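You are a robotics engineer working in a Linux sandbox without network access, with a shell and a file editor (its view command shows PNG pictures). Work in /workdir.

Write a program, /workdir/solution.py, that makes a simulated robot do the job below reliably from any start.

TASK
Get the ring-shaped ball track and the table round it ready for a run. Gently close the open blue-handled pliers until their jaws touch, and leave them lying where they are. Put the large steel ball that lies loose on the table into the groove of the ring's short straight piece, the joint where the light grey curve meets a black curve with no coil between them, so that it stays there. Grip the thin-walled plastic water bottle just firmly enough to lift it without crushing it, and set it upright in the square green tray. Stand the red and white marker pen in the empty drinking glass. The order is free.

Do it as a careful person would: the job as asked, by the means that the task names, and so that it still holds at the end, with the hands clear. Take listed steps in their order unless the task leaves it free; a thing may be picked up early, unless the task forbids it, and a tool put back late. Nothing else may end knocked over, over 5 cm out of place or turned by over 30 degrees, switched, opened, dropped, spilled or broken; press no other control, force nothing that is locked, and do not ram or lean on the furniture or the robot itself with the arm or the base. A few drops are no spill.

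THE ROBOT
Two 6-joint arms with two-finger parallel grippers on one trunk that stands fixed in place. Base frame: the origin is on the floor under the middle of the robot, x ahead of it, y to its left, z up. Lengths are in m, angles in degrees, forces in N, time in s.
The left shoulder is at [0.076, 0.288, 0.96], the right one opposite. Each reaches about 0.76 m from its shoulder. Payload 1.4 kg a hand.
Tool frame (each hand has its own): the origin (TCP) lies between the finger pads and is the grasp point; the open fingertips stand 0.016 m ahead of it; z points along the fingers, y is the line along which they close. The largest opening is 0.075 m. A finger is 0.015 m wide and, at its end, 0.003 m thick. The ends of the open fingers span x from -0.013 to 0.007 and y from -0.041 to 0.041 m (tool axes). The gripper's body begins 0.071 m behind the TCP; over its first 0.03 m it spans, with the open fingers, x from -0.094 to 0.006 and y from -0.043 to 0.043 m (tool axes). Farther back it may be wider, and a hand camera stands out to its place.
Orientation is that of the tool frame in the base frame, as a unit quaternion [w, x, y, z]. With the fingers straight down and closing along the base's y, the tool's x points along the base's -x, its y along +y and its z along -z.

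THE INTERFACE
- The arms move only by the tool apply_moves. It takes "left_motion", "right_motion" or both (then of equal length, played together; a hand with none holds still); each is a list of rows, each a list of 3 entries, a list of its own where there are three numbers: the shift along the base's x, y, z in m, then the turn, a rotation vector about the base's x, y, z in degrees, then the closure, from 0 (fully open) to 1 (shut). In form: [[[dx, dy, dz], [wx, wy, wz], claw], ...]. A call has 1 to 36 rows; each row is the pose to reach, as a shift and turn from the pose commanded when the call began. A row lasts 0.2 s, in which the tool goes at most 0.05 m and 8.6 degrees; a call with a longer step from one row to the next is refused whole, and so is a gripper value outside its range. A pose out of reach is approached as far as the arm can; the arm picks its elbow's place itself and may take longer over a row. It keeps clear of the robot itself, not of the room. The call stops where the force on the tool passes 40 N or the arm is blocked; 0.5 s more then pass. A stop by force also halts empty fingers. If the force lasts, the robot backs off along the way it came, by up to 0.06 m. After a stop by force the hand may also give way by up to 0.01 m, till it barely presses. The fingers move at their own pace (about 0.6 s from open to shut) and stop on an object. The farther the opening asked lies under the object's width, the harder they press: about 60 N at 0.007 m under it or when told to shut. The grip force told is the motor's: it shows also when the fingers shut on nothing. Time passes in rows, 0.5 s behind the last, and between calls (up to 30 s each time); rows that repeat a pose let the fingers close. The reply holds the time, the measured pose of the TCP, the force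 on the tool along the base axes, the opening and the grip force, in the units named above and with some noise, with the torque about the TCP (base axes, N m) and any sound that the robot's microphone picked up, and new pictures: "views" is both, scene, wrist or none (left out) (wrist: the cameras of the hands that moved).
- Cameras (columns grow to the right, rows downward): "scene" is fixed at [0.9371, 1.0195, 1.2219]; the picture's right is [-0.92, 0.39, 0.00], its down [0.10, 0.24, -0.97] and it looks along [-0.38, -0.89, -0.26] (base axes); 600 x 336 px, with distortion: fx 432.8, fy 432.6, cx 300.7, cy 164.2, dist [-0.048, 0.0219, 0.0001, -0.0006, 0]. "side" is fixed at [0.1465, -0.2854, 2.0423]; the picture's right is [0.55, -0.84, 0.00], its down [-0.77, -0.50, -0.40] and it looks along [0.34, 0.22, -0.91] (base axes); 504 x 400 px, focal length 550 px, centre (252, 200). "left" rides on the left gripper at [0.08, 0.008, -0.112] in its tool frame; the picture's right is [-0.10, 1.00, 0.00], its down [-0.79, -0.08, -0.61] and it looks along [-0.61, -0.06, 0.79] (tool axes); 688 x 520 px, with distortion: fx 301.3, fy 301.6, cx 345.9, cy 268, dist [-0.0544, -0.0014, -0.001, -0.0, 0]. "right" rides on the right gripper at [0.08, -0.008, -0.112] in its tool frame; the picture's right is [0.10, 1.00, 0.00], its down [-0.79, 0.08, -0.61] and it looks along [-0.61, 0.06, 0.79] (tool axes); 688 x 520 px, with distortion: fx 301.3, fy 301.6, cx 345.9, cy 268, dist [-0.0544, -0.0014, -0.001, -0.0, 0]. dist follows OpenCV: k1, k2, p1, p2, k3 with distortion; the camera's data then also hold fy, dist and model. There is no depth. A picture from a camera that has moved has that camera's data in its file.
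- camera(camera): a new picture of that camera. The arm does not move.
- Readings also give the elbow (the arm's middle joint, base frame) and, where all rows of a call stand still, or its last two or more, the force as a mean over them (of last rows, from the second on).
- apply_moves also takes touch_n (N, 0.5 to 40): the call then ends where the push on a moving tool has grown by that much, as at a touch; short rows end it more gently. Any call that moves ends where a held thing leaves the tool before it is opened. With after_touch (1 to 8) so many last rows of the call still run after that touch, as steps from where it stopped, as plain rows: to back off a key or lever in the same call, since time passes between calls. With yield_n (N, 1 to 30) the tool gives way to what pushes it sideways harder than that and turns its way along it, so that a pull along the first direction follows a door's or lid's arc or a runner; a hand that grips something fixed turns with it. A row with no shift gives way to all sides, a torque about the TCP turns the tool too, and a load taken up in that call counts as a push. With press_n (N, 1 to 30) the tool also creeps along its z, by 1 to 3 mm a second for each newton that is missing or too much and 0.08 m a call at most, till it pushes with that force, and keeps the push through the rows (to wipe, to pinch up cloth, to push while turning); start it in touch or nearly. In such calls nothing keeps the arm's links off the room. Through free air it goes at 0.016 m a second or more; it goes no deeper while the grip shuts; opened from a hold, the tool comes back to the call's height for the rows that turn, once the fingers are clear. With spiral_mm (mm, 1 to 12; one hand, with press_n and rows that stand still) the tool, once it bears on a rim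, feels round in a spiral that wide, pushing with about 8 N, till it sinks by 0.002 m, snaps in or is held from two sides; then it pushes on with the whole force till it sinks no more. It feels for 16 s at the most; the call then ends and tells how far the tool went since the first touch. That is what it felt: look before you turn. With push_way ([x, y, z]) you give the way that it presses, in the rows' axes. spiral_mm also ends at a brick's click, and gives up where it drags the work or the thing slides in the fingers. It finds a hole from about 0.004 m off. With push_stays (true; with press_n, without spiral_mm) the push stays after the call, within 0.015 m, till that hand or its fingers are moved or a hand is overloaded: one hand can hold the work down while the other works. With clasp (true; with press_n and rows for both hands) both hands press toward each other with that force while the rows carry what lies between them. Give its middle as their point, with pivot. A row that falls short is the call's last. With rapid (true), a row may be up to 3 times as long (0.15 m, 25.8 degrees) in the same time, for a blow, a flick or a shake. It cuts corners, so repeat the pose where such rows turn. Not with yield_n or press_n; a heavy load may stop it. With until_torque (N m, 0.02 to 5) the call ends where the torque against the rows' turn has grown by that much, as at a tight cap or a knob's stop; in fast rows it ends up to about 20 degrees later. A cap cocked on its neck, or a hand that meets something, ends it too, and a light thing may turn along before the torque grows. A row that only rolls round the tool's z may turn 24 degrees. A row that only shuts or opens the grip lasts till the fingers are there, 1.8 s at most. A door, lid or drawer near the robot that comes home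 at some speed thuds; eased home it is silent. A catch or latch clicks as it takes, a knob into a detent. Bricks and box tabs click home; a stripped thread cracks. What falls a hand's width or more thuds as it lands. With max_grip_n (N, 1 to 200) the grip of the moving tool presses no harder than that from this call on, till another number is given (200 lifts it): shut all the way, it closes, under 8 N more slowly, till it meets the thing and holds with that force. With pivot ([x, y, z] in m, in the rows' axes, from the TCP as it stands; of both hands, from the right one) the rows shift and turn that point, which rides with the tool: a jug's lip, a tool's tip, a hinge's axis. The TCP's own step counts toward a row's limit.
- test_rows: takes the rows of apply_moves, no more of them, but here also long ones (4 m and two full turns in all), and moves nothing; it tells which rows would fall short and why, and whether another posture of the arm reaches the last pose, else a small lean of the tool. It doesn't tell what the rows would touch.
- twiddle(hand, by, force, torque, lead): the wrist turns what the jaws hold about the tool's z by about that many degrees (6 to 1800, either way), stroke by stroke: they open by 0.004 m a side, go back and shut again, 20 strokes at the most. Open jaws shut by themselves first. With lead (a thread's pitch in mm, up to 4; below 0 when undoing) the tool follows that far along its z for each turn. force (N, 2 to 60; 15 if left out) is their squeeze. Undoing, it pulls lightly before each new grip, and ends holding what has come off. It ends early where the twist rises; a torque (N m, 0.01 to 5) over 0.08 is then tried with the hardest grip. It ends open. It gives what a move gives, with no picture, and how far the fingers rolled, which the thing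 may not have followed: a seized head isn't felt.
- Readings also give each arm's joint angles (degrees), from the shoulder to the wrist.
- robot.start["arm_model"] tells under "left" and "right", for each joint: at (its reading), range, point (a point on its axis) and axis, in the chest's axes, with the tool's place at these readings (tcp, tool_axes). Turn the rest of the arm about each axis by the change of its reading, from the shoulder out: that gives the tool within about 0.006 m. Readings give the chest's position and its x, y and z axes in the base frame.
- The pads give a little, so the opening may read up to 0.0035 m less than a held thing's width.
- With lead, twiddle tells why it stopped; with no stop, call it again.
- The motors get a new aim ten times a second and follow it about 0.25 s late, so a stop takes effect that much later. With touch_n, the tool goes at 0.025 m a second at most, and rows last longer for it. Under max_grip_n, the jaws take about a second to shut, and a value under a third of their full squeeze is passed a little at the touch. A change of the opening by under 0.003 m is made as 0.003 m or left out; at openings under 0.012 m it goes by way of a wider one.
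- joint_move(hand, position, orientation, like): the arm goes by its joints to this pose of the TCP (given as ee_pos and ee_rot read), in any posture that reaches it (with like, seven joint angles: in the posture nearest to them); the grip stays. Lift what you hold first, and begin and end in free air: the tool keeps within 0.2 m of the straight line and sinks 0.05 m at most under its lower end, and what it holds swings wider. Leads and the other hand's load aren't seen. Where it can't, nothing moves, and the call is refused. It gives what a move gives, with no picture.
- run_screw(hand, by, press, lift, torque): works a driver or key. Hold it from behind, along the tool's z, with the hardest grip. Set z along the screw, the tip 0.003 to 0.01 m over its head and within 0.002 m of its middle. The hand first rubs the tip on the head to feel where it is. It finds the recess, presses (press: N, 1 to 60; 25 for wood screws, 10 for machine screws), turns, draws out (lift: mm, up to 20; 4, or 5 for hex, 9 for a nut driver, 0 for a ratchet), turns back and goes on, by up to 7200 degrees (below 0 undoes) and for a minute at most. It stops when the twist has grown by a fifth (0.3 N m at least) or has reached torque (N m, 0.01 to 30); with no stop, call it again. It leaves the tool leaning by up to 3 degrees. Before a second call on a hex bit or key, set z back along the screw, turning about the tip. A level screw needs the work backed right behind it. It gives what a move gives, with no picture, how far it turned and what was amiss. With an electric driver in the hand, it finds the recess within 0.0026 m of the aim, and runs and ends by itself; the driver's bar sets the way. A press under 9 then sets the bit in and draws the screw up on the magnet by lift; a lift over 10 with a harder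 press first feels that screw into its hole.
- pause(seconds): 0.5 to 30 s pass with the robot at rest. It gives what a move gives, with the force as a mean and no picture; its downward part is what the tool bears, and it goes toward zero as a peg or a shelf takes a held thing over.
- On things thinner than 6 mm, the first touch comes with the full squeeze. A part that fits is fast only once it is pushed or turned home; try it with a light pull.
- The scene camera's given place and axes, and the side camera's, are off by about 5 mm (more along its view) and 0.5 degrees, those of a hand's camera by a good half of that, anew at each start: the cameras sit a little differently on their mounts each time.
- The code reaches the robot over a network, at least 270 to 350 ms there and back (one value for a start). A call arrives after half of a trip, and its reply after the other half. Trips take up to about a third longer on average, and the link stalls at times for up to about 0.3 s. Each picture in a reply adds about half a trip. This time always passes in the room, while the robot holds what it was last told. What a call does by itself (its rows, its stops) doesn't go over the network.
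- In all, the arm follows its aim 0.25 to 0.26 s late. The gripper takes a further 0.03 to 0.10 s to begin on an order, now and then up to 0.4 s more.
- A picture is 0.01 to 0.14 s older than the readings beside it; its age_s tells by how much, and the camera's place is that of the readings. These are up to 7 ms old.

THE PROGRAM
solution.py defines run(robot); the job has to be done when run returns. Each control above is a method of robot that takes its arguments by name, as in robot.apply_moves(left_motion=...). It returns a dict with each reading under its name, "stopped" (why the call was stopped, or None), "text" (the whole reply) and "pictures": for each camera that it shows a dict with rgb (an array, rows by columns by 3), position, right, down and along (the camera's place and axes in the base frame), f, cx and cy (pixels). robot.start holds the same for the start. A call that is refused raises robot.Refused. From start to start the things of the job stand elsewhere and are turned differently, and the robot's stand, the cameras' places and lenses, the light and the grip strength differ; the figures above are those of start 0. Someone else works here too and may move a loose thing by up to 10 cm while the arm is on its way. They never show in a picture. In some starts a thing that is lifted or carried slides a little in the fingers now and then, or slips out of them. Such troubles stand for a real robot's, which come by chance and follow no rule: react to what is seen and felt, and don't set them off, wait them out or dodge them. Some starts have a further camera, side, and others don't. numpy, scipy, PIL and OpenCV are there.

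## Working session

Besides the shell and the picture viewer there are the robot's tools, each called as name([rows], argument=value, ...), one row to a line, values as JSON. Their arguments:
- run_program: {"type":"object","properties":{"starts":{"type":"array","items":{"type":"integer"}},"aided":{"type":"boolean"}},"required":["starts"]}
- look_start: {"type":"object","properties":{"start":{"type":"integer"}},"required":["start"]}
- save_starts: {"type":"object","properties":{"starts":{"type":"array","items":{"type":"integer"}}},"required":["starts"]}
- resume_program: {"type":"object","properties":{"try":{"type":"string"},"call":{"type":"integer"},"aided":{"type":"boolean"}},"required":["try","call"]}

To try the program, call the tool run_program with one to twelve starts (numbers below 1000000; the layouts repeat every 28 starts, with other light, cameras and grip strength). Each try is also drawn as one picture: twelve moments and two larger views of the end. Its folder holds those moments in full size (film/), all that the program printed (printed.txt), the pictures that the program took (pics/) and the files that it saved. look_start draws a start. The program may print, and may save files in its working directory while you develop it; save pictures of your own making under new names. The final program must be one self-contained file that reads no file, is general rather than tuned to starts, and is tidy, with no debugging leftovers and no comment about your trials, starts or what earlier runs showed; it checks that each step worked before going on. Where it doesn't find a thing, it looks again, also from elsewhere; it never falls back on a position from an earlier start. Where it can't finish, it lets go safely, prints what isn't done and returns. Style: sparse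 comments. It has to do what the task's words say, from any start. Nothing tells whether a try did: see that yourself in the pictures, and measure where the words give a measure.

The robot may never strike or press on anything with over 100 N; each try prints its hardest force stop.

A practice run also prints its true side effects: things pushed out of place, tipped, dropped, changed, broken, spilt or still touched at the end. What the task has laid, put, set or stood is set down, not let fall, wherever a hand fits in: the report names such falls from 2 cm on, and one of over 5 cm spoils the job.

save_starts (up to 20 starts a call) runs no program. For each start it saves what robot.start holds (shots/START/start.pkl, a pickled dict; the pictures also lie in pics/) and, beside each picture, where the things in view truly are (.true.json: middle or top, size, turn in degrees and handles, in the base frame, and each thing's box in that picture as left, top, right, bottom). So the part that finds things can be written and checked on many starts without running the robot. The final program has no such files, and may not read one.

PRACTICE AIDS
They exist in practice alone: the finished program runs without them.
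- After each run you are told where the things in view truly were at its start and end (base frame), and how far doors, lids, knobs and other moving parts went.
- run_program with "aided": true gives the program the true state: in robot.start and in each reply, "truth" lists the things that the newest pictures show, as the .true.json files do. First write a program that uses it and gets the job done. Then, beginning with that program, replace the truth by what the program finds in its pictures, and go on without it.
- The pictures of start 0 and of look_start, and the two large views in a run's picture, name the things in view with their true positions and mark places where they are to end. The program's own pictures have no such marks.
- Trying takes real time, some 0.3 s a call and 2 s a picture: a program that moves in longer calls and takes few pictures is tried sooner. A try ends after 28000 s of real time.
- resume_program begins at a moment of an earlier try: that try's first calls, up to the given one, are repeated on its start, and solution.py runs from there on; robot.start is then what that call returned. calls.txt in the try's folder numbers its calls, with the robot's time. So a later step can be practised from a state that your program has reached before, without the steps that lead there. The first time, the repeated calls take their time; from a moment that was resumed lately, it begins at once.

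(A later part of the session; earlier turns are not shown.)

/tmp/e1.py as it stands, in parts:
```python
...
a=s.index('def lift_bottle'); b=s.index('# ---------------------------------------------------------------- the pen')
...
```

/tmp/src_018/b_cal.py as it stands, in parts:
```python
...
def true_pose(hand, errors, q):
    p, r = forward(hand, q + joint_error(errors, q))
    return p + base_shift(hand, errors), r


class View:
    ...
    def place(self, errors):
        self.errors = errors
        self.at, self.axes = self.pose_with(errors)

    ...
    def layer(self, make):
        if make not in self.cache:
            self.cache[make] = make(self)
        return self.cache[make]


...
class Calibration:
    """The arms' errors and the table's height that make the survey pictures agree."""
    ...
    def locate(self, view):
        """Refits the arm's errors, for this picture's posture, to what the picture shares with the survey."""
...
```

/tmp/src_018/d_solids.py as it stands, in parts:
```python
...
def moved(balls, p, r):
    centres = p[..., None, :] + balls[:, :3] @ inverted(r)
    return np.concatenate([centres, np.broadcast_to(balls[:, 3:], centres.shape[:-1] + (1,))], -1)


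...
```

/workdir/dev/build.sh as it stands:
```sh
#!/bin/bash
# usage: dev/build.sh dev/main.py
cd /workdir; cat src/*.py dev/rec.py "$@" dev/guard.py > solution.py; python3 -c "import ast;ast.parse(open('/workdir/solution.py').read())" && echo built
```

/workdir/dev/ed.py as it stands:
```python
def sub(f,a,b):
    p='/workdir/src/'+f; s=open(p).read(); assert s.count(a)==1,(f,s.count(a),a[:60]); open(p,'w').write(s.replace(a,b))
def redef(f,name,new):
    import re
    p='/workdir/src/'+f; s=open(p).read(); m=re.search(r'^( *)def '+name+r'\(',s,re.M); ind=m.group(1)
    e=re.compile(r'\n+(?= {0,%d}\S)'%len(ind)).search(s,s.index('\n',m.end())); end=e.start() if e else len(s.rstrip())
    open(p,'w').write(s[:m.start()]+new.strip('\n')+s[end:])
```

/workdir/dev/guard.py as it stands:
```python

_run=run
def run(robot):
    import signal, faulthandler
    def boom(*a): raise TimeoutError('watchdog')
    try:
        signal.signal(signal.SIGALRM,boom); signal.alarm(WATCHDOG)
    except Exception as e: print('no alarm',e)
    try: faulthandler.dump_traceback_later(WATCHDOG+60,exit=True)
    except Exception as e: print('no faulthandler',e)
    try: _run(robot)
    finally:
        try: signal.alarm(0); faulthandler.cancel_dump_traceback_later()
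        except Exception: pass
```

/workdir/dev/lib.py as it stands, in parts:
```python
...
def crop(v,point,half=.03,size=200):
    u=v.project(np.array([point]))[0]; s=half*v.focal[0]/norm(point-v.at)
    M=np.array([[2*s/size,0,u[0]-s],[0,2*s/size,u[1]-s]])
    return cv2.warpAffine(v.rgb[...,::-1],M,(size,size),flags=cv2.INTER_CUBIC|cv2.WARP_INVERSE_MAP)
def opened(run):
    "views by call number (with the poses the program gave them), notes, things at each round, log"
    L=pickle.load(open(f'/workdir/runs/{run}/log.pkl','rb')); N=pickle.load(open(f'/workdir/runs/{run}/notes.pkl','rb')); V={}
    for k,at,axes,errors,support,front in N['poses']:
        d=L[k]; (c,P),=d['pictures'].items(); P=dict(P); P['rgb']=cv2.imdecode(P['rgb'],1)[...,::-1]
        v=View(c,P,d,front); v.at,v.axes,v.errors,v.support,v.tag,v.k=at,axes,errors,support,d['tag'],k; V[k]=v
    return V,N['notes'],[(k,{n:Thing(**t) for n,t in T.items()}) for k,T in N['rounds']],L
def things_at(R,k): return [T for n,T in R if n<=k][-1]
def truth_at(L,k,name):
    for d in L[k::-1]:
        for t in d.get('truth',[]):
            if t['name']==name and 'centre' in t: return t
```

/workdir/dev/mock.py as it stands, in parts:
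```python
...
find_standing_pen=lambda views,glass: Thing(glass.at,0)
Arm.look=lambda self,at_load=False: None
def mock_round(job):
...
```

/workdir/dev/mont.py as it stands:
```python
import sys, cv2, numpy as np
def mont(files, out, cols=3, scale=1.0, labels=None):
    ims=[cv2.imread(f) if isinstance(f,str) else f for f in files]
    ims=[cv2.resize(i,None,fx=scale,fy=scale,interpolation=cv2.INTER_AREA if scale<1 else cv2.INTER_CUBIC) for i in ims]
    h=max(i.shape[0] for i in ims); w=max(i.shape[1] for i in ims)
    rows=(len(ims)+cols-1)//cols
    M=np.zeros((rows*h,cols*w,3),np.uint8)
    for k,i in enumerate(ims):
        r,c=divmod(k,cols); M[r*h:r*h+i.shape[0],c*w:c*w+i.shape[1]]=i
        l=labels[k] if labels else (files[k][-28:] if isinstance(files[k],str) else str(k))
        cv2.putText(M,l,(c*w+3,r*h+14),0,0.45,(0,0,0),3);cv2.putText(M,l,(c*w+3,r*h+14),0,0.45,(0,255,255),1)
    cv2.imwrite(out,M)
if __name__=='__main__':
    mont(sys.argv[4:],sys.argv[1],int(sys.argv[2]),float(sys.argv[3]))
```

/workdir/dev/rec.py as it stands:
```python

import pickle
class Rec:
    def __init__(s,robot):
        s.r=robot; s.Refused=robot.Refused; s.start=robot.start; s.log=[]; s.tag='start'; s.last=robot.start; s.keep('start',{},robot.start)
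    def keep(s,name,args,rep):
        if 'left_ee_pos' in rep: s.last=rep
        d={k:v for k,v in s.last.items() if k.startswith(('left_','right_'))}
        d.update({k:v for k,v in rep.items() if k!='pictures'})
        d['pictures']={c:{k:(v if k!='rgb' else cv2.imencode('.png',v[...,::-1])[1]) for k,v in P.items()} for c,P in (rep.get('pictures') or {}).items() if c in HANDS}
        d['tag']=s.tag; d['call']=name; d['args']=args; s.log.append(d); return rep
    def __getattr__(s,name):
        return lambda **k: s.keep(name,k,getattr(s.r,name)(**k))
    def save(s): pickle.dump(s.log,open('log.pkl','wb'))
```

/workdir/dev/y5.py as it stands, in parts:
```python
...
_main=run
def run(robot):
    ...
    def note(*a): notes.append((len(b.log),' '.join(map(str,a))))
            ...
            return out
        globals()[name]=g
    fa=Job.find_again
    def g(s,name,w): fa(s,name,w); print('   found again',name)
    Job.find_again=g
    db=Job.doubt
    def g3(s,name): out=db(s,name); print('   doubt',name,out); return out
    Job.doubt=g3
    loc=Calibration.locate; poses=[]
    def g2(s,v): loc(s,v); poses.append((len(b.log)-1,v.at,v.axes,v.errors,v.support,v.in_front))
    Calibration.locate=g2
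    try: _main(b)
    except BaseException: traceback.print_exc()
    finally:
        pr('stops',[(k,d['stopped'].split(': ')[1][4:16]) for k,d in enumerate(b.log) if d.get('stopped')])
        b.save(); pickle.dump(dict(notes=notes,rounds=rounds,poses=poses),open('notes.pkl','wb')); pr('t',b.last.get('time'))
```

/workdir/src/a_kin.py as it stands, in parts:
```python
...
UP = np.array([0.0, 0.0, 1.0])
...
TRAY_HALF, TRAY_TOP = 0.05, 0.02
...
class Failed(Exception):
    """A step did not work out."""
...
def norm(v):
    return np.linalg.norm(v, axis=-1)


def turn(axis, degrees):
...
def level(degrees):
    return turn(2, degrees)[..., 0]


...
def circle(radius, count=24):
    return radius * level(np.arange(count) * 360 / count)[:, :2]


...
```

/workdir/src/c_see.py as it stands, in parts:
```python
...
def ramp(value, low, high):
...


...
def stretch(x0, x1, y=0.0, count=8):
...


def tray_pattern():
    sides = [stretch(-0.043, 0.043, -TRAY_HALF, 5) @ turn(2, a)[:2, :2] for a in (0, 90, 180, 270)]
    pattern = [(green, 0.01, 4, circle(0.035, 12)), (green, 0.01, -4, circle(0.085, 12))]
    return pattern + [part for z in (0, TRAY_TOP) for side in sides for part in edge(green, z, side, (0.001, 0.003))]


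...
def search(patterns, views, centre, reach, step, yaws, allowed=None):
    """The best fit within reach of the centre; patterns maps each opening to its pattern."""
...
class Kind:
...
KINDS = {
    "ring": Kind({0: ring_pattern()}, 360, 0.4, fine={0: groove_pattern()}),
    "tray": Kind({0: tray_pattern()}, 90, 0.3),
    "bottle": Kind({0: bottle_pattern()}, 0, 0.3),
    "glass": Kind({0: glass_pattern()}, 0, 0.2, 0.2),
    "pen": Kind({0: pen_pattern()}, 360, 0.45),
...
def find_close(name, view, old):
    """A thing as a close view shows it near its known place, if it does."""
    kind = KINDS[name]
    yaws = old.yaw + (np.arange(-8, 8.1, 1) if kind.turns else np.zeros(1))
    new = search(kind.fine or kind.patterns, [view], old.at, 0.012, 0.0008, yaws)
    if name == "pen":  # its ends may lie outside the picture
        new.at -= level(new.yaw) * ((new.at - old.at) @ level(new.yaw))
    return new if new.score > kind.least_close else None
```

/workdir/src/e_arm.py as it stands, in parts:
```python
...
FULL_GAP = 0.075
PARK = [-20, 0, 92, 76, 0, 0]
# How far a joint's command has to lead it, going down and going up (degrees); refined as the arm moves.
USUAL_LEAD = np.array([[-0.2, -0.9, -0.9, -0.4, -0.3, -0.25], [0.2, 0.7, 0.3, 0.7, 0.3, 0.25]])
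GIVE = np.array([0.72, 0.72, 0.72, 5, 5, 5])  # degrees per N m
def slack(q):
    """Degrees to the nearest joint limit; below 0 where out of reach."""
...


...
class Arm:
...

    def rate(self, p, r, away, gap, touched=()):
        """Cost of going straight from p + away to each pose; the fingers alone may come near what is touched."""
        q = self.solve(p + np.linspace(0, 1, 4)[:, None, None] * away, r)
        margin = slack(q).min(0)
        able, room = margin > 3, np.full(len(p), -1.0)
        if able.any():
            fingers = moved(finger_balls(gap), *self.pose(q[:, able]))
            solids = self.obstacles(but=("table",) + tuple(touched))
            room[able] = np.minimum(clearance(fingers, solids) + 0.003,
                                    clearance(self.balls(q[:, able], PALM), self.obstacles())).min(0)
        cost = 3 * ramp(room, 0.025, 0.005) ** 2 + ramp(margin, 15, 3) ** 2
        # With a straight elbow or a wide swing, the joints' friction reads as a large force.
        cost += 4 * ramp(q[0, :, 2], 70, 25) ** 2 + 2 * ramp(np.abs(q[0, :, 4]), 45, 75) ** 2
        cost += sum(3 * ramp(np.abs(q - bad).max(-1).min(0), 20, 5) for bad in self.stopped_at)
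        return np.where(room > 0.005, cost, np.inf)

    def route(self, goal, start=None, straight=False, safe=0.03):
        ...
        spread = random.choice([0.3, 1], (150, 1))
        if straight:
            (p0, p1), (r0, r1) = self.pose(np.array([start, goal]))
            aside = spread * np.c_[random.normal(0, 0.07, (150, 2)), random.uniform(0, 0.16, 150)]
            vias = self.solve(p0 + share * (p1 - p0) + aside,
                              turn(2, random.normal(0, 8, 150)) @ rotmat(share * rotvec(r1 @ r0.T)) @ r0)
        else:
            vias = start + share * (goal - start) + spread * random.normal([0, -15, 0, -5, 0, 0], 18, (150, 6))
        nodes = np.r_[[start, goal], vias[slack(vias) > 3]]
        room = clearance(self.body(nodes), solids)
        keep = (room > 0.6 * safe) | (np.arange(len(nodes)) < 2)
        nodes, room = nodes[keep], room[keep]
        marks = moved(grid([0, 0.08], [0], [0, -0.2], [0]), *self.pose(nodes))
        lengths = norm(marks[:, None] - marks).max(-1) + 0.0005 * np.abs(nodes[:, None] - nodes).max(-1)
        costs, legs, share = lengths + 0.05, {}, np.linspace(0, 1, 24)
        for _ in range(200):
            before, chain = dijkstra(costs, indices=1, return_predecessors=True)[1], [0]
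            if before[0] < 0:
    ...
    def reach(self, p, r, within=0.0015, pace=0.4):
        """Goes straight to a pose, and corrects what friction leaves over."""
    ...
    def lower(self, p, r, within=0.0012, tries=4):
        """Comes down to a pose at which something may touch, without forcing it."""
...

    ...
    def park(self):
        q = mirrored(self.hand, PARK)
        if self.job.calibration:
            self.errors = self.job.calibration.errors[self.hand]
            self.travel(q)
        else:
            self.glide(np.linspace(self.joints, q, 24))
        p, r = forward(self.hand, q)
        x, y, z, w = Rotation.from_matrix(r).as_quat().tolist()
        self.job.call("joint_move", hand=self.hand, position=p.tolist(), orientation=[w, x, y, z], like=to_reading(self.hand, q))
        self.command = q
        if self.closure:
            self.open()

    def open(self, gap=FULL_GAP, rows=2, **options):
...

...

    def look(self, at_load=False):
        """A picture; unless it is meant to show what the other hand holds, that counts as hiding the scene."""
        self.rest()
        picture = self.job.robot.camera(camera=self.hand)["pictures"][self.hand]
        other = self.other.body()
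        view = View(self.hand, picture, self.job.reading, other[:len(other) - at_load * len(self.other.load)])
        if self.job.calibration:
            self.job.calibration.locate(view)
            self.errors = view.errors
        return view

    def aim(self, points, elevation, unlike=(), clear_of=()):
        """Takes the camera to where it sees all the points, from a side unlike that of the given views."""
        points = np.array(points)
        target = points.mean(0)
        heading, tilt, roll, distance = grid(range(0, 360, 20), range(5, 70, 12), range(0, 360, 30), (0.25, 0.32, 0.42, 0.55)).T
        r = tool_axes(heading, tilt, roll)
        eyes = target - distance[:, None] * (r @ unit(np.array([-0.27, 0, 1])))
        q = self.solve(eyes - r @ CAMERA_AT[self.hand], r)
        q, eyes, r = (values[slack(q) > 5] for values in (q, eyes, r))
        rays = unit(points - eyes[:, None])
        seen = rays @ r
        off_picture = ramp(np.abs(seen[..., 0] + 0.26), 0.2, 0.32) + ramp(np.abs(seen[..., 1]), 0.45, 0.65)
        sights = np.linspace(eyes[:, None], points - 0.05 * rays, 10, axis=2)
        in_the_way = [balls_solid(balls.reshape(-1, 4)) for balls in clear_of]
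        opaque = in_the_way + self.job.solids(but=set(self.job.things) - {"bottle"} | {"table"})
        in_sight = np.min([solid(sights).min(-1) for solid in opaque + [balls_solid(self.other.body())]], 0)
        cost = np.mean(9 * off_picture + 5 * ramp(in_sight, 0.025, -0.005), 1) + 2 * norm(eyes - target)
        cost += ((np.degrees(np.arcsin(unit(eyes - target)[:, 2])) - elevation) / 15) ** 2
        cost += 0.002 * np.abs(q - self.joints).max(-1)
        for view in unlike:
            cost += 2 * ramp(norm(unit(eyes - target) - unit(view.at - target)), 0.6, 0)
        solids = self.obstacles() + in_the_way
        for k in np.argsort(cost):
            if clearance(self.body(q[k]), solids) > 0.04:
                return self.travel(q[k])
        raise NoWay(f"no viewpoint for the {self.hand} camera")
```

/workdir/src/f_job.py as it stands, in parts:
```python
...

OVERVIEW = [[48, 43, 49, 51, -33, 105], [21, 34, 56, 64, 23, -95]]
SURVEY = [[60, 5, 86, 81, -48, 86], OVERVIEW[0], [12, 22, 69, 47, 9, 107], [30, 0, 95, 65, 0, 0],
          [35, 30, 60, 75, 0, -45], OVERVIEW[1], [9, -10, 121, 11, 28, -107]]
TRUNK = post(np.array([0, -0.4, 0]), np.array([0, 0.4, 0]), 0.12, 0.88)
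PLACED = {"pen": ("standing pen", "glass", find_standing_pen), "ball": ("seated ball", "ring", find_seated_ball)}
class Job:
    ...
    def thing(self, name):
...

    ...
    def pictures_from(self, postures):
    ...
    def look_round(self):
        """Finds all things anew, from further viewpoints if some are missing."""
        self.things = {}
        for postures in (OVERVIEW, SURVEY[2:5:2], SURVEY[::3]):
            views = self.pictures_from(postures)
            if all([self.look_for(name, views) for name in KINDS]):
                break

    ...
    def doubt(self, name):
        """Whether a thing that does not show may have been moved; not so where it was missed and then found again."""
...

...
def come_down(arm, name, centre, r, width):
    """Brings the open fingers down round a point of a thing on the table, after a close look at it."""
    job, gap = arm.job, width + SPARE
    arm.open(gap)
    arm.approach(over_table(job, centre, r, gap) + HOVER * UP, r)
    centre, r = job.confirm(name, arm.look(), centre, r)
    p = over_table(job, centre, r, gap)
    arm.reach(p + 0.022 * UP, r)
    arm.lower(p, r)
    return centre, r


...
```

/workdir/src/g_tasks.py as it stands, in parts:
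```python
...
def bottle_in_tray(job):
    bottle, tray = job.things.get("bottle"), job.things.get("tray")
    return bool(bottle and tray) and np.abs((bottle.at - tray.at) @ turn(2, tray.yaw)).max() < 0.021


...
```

```bash
cd /workdir; cp -r src /tmp/src_020; cat dev/notes.py dev/t_conf.py dev/t_moved.py; cat > dev/t_len.py <<'E'
exec(open('/workdir/dev/lib.py').read())
for run in sys.argv[1:]:
    V,N,R,L=opened(run)
    ks=sorted(V)
    for k in ks:
        v=V[k]
        if v.tag!='stand_pen': continue
        T=things_at(R,k)
        if 'pen' not in T: continue
        old=T['pen']; p,r=true_pose(v.hand,v.errors,v.joints)
        if not(norm(p-old.at)<.12 and .03<v.gap<.04): continue
        out=[]
        for d in np.arange(-.06,.061,.01):
            t=search(KINDS['pen'].patterns,[v],old.at+d*level(old.yaw),.004,.001,old.yaw+np.arange(-4,4.1,2)); out.append(round(t.score*100))
        tr=truth_at(L,k+1,'marker pen') if 0 else None
        print(run,k,'sup',v.support,'grip at %.0f'%(1000*(p-old.at)@level(old.yaw)),out)
E
OMP_NUM_THREADS=1 python3 dev/t_len.py $(cd runs; ls -d 018* 020*)
```

```text
import sys,pickle
for run in sys.argv[1:]:
    print(run)
    for k,s in pickle.load(open(f'/workdir/runs/{run}/notes.pkl','rb'))['notes']: print(' ',k,s.replace("'",'')[:170])
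exec(open('/workdir/dev/lib.py').read())
def cases(runs):
    for run in runs:
        V,N,R,L=opened(run)
        for k,v in V.items():
            name={'close_pliers':'pliers','seat_ball':'ball','stand_pen':'pen'}.get(v.tag)
            if not name: continue
            d=L[k]; o=HANDS[v.hand=='left']; T=things_at(R,k)
            if d[v.hand+'_grip_force']>4: continue
            if name=='pen' and v.gap>.06:
                if d[o+'_grip_force']<4: continue
                name='glass'
            if name in T: yield run,k,name,v,T[name],L
RUNS=['015_start%d'%n for n in (112,115,119,122,126,133)]
if __name__=='__main__':
  ims=[]
  for run,k,name,v,t,L in cases(RUNS):
    kind=KINDS[name]; rough=search(kind.patterns,[v],t.at,.012,.003 if kind.turns else .0015,np.arange(0,max(kind.turns,1),5))
    print(run[4:],k,name,'score %.2f'%rough.score,((rough.at-t.at)*1e3).round(0)[:2],round((rough.yaw-t.yaw+180)%360-180),'elev %.0f'%np.degrees(np.arcsin(unit(v.at-t.at)[2])),'support',v.support)
    if name=='pen':
        pts=np.concatenate([t.at+np.c_[P[3],np.full(len(P[3]),P[1])]@turn(2,t.yaw).T for P in kind.patterns[0]])
        im=draw(v,pts,col=(255,0,0)); im[v.layer(unhidden)==0]//=2; im=im[:330,170:520].copy(); cv2.putText(im,'%s %d %.2f'%(run[9:],k,rough.score),(5,320),0,.6,(0,255,0),2); ims.append(im)
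  ims=ims[:15]; ims+=[0*ims[0]]*(-len(ims)%5); cv2.imwrite('/tmp/a.png',np.vstack([np.hstack(ims[i:i+5]) for i in range(0,len(ims),5)]))
import pickle,sys,numpy as np
for run in sys.argv[1:]:
    try: L=pickle.load(open(f'/workdir/runs/{run}/log.pkl','rb'))
    except Exception: continue
    last={}; out=[]
    for k,d in enumerate(L):
        for t in d.get('truth',[]):
            n=t['name']
            if n not in('large steel ball','water bottle','pin tray','marker pen','rinsing glass','long-nose pliers'): continue
            c=np.array(t.get('centre',t.get('top')))
            if n in last and np.linalg.norm((c-last[n])[:2])>.015:
                near=min(np.linalg.norm(np.array(e[h+'_ee_pos'])-x) for h in('left','right') for e in L[k-1:k+1] for x in (c,last[n]))
                held=any(e[h+'_grip_force']>2 for h in('left','right') for e in L[k-1:k+1])
                if not held or near>.12: out.append(f'{k} {n} {np.round((c-last[n])*1e3).astype(int)} near {near:.2f} {d["tag"]}')
            last[n]=c
    print(run,out)
018_start115 321 sup 482 grip at 9 [9, 12, 24, 38, 50, 69, 65, 56, 42, 30, 17, 12, 12]
018_start115 376 sup 147 grip at 41 [8, 11, 11, 26, 40, 53, 80, 63, 45, 30, 18, 9, 11]
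018_start119 244 sup 122 grip at 39 [9, 13, 14, 30, 46, 63, 84, 80, 53, 40, 27, 14, 12]
018_start123 263 sup 251 grip at -54 [9, 10, 18, 38, 48, 66, 72, 33, 25, 17, 17, 14, 10]
018_start128 238 sup 157 grip at -40 [11, 13, 25, 38, 53, 92, 92, 52, 41, 30, 19, 13, 9]
018_start129 248 sup 73 grip at -55 [12, 11, 17, 35, 50, 79, 87, 45, 40, 29, 15, 12, 9]
018_start133 244 sup 108 grip at 37 [11, 11, 21, 34, 47, 61, 80, 75, 48, 35, 23, 20, 18]
018_start140 281 sup 950 grip at 33 [10, 14, 25, 40, 51, 71, 67, 60, 47, 32, 14, 6, 8]
018_start140 331 sup 138 grip at 52 [4, 7, 15, 26, 40, 56, 71, 61, 49, 29, 17, 11, 10]
020_start143 242 sup 315 grip at 24 [9, 12, 22, 35, 47, 64, 59, 56, 43, 26, 16, 8, 9]
020_start143 295 sup 227 grip at 40 [7, 10, 14, 27, 43, 56, 89, 86, 53, 41, 26, 12, 12]
020_start143 359 sup 177 grip at 53 [4, 4, 8, 22, 39, 51, 72, 73, 57, 42, 26, 14, 12]
020_start143 425 sup 156 grip at 55 [0, 4, 5, 21, 35, 47, 71, 72, 54, 43, 25, 13, 12]
020_start143 493 sup 186 grip at 51 [3, 5, 12, 25, 41, 57, 74, 74, 59, 40, 27, 14, 12]
020_start143 559 sup 214 grip at 52 [3, 5, 10, 25, 41, 56, 75, 76, 59, 42, 28, 14, 12]
020_start148 256 sup 151 grip at -39 [11, 12, 21, 36, 54, 74, 74, 39, 31, 17, 15, 13, 9]
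020_start149 258 sup 602 grip at -42 [12, 13, 21, 38, 55, 84, 84, 43, 34, 23, 16, 14, 10]
020_start152 244 sup 177 grip at 39 [9, 12, 16, 29, 46, 61, 81, 80, 52, 39, 25, 12, 12]
020_start153 244 sup 128 grip at -51 [11, 11, 21, 38, 51, 71, 72, 35, 26, 19, 15, 12, 10]
020_start155 236 sup 109 grip at -40 [11, 11, 22, 38, 52, 87, 93, 48, 39, 27, 18, 16, 12]
020_start158 252 sup 43 grip at -0 [10, 4, 19, 31, 42, 71, 69, 52, 39, 24, 18, 10, 9]
020_start158 301 sup 167 grip at -54 [12, 13, 26, 40, 55, 83, 83, 41, 33, 23, 17, 12, 8]
020_start159 276 sup 152 grip at -41 [11, 13, 27, 40, 50, 84, 83, 44, 36, 23, 15, 11, 8]
020_start160 252 sup 88 grip at 2 [10, 5, 19, 31, 41, 73, 73, 52, 39, 29, 16, 9, 9]
020_start160 301 sup 146 grip at -55 [11, 13, 29, 45, 49, 72, 66, 31, 20, 19, 16, 12, 9]
020_start160 353 sup 142 grip at -54 [13, 12, 27, 42, 48, 72, 71, 32, 22, 19, 16, 13, 9]
020_start162 286 sup 81 grip at -47 [10, 11, 30, 33, 38, 53, 49, 21, 22, 18, 15, 12, 8]
020_start163 279 sup 353 grip at -7 [8, 11, 13, 21, 30, 40, 56, 57, 45, 36, 26, 17, 11]
020_start163 352 sup 166 grip at -43 [6, 9, 15, 26, 40, 49, 84, 53, 44, 32, 20, 13, 10]
020_start165 242 sup 80 grip at -49 [10, 13, 26, 32, 34, 52, 52, 20, 20, 16, 14, 11, 8]
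020_start165 297 sup 331 grip at 6 [9, 9, 18, 28, 36, 53, 59, 51, 44, 26, 16, 10, 11]
020_start165 351 sup 405 grip at -52 [10, 12, 17, 37, 43, 53, 68, 30, 23, 18, 15, 12, 8]
```

```bash
cd /workdir; cat > dev/t_tray.py <<'E'
exec(open('/workdir/dev/lib.py').read())
ims=[]
for run in sys.argv[1:]:
    V,N,R,L=opened(run)
    k,T=R[-1]; views=[V[j] for j in sorted(V) if j<k and V[j].tag=='round'][-4:]
    T0=R[0][1]; t=T0['tray']
    ims.append(np.hstack([np.hstack([crop(v,t.at,.09,180),cv2.cvtColor(crop(type('x',(),dict(project=v.project,focal=v.focal,at=v.at,rgb=np.repeat((255*v.layer(green)*v.layer(unhidden)+60*(1-v.layer(unhidden)))[...,None],3,2).astype(np.uint8)))(),t.at,.09,180),cv2.COLOR_BGR2RGB)]) for v in views]))
cv2.imwrite('/tmp/a.png',np.vstack(ims))
E
python3 dev/t_tray.py 020_start162 020_start160 020_start148 020_start155; python3 dev/notes.py 020_start162
```

```text
020_start162
  52 support 837 table 0.7486 [[-0.3, 0.1, 0.5, 1.7, 2.2, -3.3], [0.4, 0.1, 0.5, 0.1, 0.2, -0.9]]
  75 round {ring: 0.9, tray: 0.53, bottle: 0.57, glass: 0.76, pen: 0.78, pliers: 0.63, ball: 0.8} open 24
  75 > close_pliers
  122 round {ring: 0.9, tray: 0.53, bottle: 0.57, glass: 0.76, pen: 0.78, pliers: 0.67, ball: 0.8} open 0
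  122 > seat_ball
  178 round {ring: 0.9, tray: 0.54, bottle: 0.58, glass: 0.76, pen: 0.78, pliers: 0.66, seated b: 0.96} open 0
  178 > move_bottle
  244 round {ring: 0.9, tray: 0.36, bottle: 0.4, glass: 0.76, pen: 0.77, pliers: 0.66, seated b: 0.96} open -2
  244 > move_bottle
  253    doubt bottle True
  253 set the bottle in the tray: no bottle at the known place
  282 round {ring: 0.9, tray: 0.36, bottle: 0.37, glass: 0.77, pen: 0.77, pliers: 0.67, seated b: 0.96} open 0
  282 > stand_pen
  347 round {ring: 0.9, tray: 0.35, bottle: 0.44, glass: 0.69, standing: 0.59, pliers: 0.68, seated b: 0.96} open 0
  347 > move_bottle
  355    doubt bottle False
  458 round {ring: 0.9, bottle: 0.33, glass: 0.69, standing: 0.58, pliers: 0.67, seated b: 0.96} open -2
  458 > move_bottle
  458 set the bottle in the tray: no tray in sight
  533 round {ring: 0.89, glass: 0.69, standing: 0.58, pliers: 0.67, seated b: 0.96, bottle: 0.53} open 0
  533 > move_bottle
  533 set the bottle in the tray: no tray in sight
  605 round {ring: 0.9, glass: 0.7, standing: 0.58, pliers: 0.67, seated b: 0.96, bottle: 0.54} open 0
  605 not done: set the bottle in the tray
```

View /tmp/a.png

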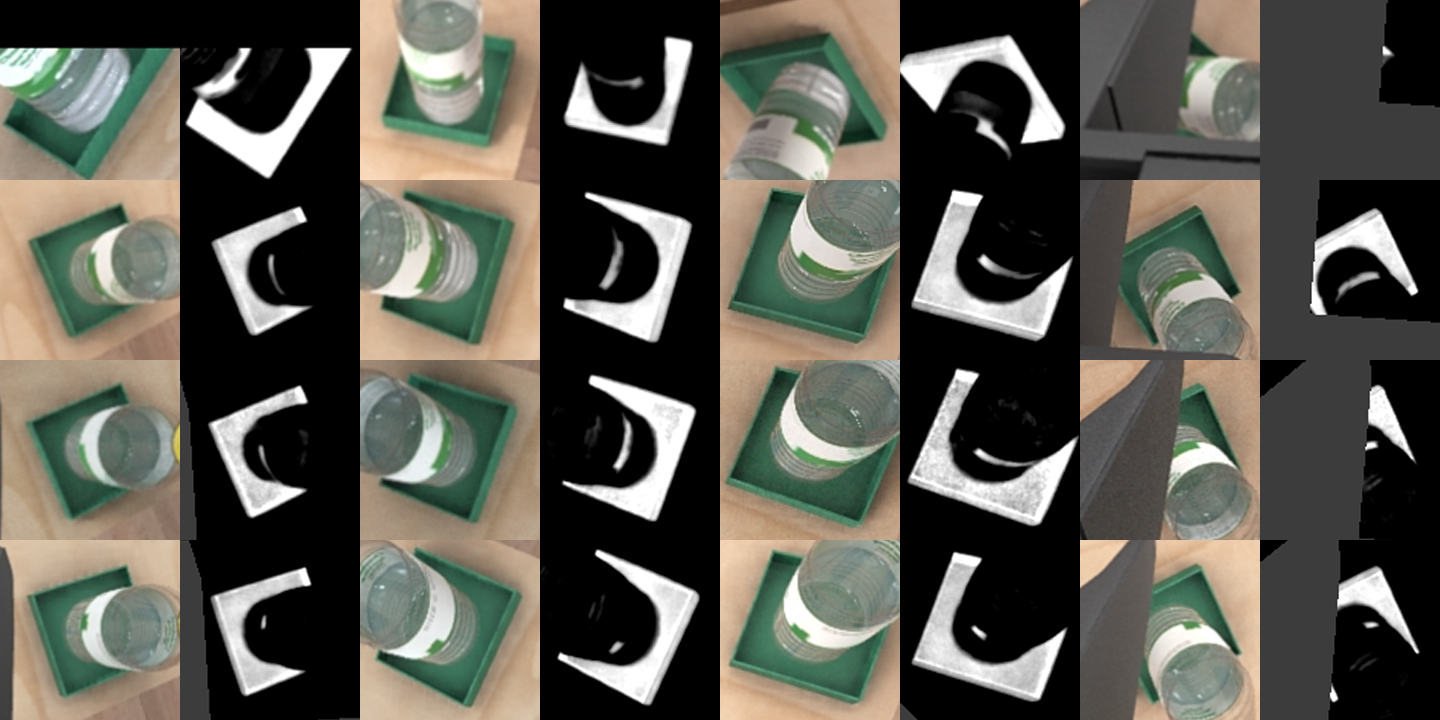

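```bash
cd /workdir; cat > /tmp/e.py <<'E'
exec(open('/workdir/dev/ed.py').read())
sub('c_see.py','''    sides = [stretch(-0.043, 0.043, -TRAY_HALF, 5) @ turn(2, a)[:2, :2] for a in (0, 90, 180, 270)]
    pattern = [(green, 0.01, 4, circle(0.035, 12)), (green, 0.01, -4, circle(0.085, 12))]
''','''    sides = [stretch(-0.043, 0.043, -TRAY_HALF, 5) @ turn(2, a)[:2, :2] for a in (0, 90, 180, 270)]
    pattern = [(green, 0.01, 4, 0.86 * np.concatenate(sides)), (green, 0.01, -4, circle(0.085, 12))]
''')
sub('c_see.py','"tray": Kind({0: tray_pattern()}, 90, 0.3),','"tray": Kind({0: tray_pattern()}, 90, 0.25),')
sub('c_see.py','''    if name == "pen":  # its ends may lie outside the picture
        new.at -= level(new.yaw) * ((new.at - old.at) @ level(new.yaw))
    return new if new.score > kind.least_close else None
''','''    if name == "pen":
        # Its ends may lie outside the picture, so only a large shift along it is believed.
        if norm(search(kind.patterns, [view], old.at, 0.05, 0.001, [new.yaw]).at - old.at) > 0.018:
            return None
        new.at -= level(new.yaw) * ((new.at - old.at) @ level(new.yaw))
    return new if new.score > kind.least_close else None
''')
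sub('f_job.py','''OVERVIEW = [[48, 43, 49, 51, -33, 105], [21, 34, 56, 64, 23, -95]]
SURVEY = [[60, 5, 86, 81, -48, 86], OVERVIEW[0], [12, 22, 69, 47, 9, 107], [30, 0, 95, 65, 0, 0],
          [35, 30, 60, 75, 0, -45], OVERVIEW[1], [9, -10, 121, 11, 28, -107]]
''','''SURVEY = np.array([[60, 5, 86, 81, -48, 86], [48, 43, 49, 51, -33, 105], [12, 22, 69, 47, 9, 107], [30, 0, 95, 65, 0, 0],
                   [35, 30, 60, 75, 0, -45], [21, 34, 56, 64, 23, -95], [9, -10, 121, 11, 28, -107]])
''')
sub('f_job.py','''        for postures in (OVERVIEW, SURVEY[2:5:2], SURVEY[::3]):
            views = self.pictures_from(postures)
''','''        for postures in ([0, 1, 5], [2, 4], [0, 3, 6]):
            views = self.pictures_from(SURVEY[postures])
''')
sub('f_job.py','''    arm.reach(p + 0.022 * UP, r)
    arm.lower(p, r)
''','''    arm.reach(p + 0.022 * UP, r)
    job.see_close(name, arm.look(refit=False))
    arm.lower(p, r)
''')
redef('f_job.py','confirm','''
    def see_close(self, name, view):
        """A thing as a close view shows it; fails if it seems to have been moved."""
        old = self.thing(name)
        new = find_close(name, view, old)
        if not new and self.doubt(name):
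            raise Failed(f"no {name} at the known place")
        return new or old

    def confirm(self, name, view, p, r):
        """Finds a thing anew near its known place, and moves a pose along with it."""
        old, new = self.thing(name), self.see_close(name, view)
        self.things[name], turned = new, turn(2, new.yaw - old.yaw)
        return new.at + turned @ (p - old.at), turned @ r
''')
sub('e_arm.py','''    def look(self, at_load=False):''','''    def look(self, at_load=False, refit=True):''')
sub('e_arm.py','''        if self.job.calibration:
            self.job.calibration.locate(view)
''','''        view.place(self.errors)
        if refit and self.job.calibration:
            self.job.calibration.locate(view)
''')
sub('e_arm.py','''        q, eyes, r = (values[slack(q) > 5] for values in (q, eyes, r))
''','''        q, eyes, r = (values[(slack(q) > 5) & (q[:, 2] > BENT_ELBOW)] for values in (q, eyes, r))
''')
sub('e_arm.py','''        cost += 0.002 * np.abs(q - self.joints).max(-1)
''','''        cost += 0.002 * np.abs(q - self.joints).max(-1) + self.strain(q)
''')
sub('e_arm.py','''        nodes = np.r_[[start, goal], vias[slack(vias) > 3]]
''','''        nodes = np.r_[[start, goal], vias[(slack(vias) > 3) & (vias[:, 2] > min(BENT_ELBOW, start[2], goal[2]))]]
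''')
sub('e_arm.py','''        cost = 3 * ramp(room, 0.025, 0.005) ** 2 + ramp(margin, 15, 3) ** 2
        # With a straight elbow or a wide swing, the joints' friction reads as a large force.
        cost += 4 * ramp(q[0, :, 2], 70, 25) ** 2 + 2 * ramp(np.abs(q[0, :, 4]), 45, 75) ** 2
        cost += sum(3 * ramp(np.abs(q - bad).max(-1).min(0), 20, 5) for bad in self.stopped_at)
        return np.where(room > 0.005, cost, np.inf)
''','''        cost = 3 * ramp(room, 0.025, 0.005) ** 2 + ramp(margin, 15, 3) ** 2 + self.strain(q).max(0)
        return np.where(room > 0.005, cost, np.inf)
''')
sub('e_arm.py','''    def rate(self, p, r, away, gap, touched=()):''','''    def strain(self, q):
        """Cost of postures: with a straight elbow or a wide swing, the joints' friction reads as a large force."""
        cost = 4 * ramp(q[..., 2], 70, 25) ** 2 + 2 * ramp(np.abs(q[..., 4]), 45, 75) ** 2
        return cost + sum(3 * ramp(np.abs(q - bad).max(-1), 20, 5) for bad in self.stopped_at)

    def rate(self, p, r, away, gap, touched=()):''')
sub('e_arm.py','''PARK = [-20, 0, 92, 76, 0, 0]
''','''PARK = [-20, 0, 92, 76, 0, 0]
BENT_ELBOW = 45
''')
sub('g_tasks.py','.max() < 0.021','.max() < 0.03')
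E
python3 /tmp/e.py; sed -i 's/^Arm.look=lambda self,at_load=False: None/Arm.look=lambda self,at_load=False,refit=True: None\nJob.see_close=lambda s,n,v: s.thing(n)/' dev/mock.py; grep -n OVERVIEW src/*.py
cat > /tmp/m.sh <<'E'
cd /workdir; export OMP_NUM_THREADS=1
timeout 560 python3 dev/mock.py $(seq 0 2 27) > /tmp/m0.txt 2>&1 &
timeout 560 python3 dev/mock.py $(seq 1 2 27) > /tmp/m1.txt 2>&1 &
wait; cat /tmp/m0.txt /tmp/m1.txt | sort -n
E
time bash /tmp/m.sh
```

```text
0 close_plier l0.8 0s | seat_ball l2.1 1s | move_bottle 0.6 0.0 2s | stand_pen l5.5 2.8 1s | stand_pen l2.2 1.2 1s | all done calls 146
1 close_plier r0.0 0s | seat_ball l1.6 1s | move_bottle 0.6 0.0 2s | stand_pen r1.0 0.5 3s | all done calls 119
2 close_plier r0.0 0s | seat_ball l0.9 1s | move_bottle 0.6 0.0 2s | stand_pen r1.3 0.1 3s | all done calls 129
3 close_plier r1.0 0s | seat_ball l2.9 1s | move_bottle 4.2 0.1 1s | stand_pen r3.3 1.8 3s | stand_pen l1.1 0.3 2s | all done calls 141
4 close_plier l0.9 0s | seat_ball l2.4 1s | move_bottle 1.6 0.0 1s | stand_pen r0.8 0.1 3s | all done calls 123
5 close_plier l0.4 0s | seat_ball l1.1 1s | move_bottle 1.2 0.0 1s | stand_pen r2.6 0.5 2s | all done calls 117
6 close_plier r1.0 0s | seat_ball l3.0 1s | move_bottle 1.3 0.0 1s | stand_pen r2.3 0.1 3s | all done calls 118
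7 close_plier l0.4 0s | seat_ball l1.0 1s | move_bottle 1.6 0.1 1s | stand_pen l1.7 0.2 2s | all done calls 124
8 close_plier l0.4 0s | seat_ball l1.0 1s | move_bottle 1.1 0.0 3s | stand_pen r0.2 0.1 3s | all done calls 120
9 close_plier r0.0 0s | seat_ball l0.8 1s | move_bottle 0.6 0.1 1s | stand_pen r0.7 0.1 3s | all done calls 121
10 close_plier r0.0 0s | seat_ball l1.9 1s | move_bottle 1.1 0.0 3s | stand_pen l1.9 0.1 3s | all done calls 123
11 close_plier l0.8 0s | seat_ball l2.0 1s | move_bottle 1.2 0.1 1s | stand_pen r4.2 2.7 1s | stand_pen l2.4 1.5 1s | all done calls 150
12 close_plier r1.0 0s | seat_ball l3.3 0s | move_bottle 0.7 0.0 1s | stand_pen r0.8 0.5 2s | all done calls 124
13 close_plier l0.8 0s | seat_ball l2.0 1s | move_bottle 0.9 0.0 1s | stand_pen r1.1 0.7 2s | all done calls 123
14 close_plier l0.4 0s | seat_ball l1.5 1s | move_bottle 0.6 0.0 2s | stand_pen l1.6 0.5 2s | all done calls 119
15 close_plier l0.4 0s | seat_ball l1.5 1s | move_bottle 0.6 0.0 2s | stand_pen l1.5 0.1 4s | all done calls 119
16 close_plier l0.5 0s | seat_ball l2.6 1s | move_bottle 3.5 0.1 3s | stand_pen l1.1 0.1 4s | all done calls 117
17 close_plier l0.8 0s | seat_ball l1.9 1s | move_bottle 4.0 0.1 1s | stand_pen r3.3 0.9 2s | all done calls 134
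18 close_plier l0.8 0s | seat_ball l2.0 1s | move_bottle 1.1 0.0 2s | stand_pen l4.8 3.0 2s | stand_pen l2.7 2.0 1s | all done calls 143
19 close_plier r0.0 0s | seat_ball l1.9 1s | move_bottle 1.3 0.0 1s | stand_pen r0.3 0.1 3s | all done calls 117
20 close_plier l0.8 0s | seat_ball l2.3 1s | move_bottle 1.3 0.0 2s | stand_pen r2.6 1.1 6s | stand_pen l0.5 0.1 4s | all done calls 146
21 close_plier l0.8 0s | seat_ball l2.3 1s | move_bottle 6.4 0.3 1s | stand_pen l2.2 0.1 3s | all done calls 117
22 close_plier r0.2 0s | seat_ball l2.4 1s | move_bottle 2.3 0.0 2s | stand_pen r2.4 0.7 4s | all done calls 117
23 close_plier r0.2 0s | seat_ball l2.3 1s | move_bottle 3.6 0.1 2s | stand_pen r2.9 1.8 3s | stand_pen r1.5 0.5 2s | all done calls 143
24 close_plier r0.0 0s | seat_ball l2.0 1s | move_bottle 1.4 0.1 2s | stand_pen l2.2 0.1 4s | all done calls 114
25 close_plier r1.0 0s | seat_ball l3.2 1s | move_bottle 0.9 0.0 2s | stand_pen r3.5 0.7 3s | all done calls 121
26 close_plier r0.1 0s | seat_ball l2.0 2s | move_bottle 1.1 0.0 2s | stand_pen l1.4 0.1 4s | all done calls 117
27 close_plier l0.8 0s | seat_ball l3.0 1s | move_bottle 1.3 0.0 2s | stand_pen l2.2 0.1 4s | all done calls 117
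real	1m37.609s
user	2m53.734s
sys	0m6.918s
```

```bash
cd /workdir; python3 - <<'E'
s=open('dev/y5.py').read()
a=s.index("    loc=Calibration.locate; poses=[]"); b=s.index("    try: _main(b)")
s=s[:a]+'''    lk=Arm.look; poses=[]
    def g2(s,*a,**k):
        v=lk(s,*a,**k)
        if s.job.calibration: poses.append((len(b.log)-1,v.at,v.axes,v.errors,getattr(v,'support',-1),v.in_front))
        return v
    Arm.look=g2
    fc=find_close
    def g4(name,view,old):
        new=fc(name,view,old)
        note('   close',name,*((round(new.score,2),np.round((new.at-old.at)[:2]*1e3,1),round(new.yaw-old.yaw,1)) if new else ('none',))); return new
    globals()['find_close']=g4
'''+s[b:]
open('dev/y6.py','w').write(s)
E
dev/build.sh dev/y6.py
```

```text
built
```

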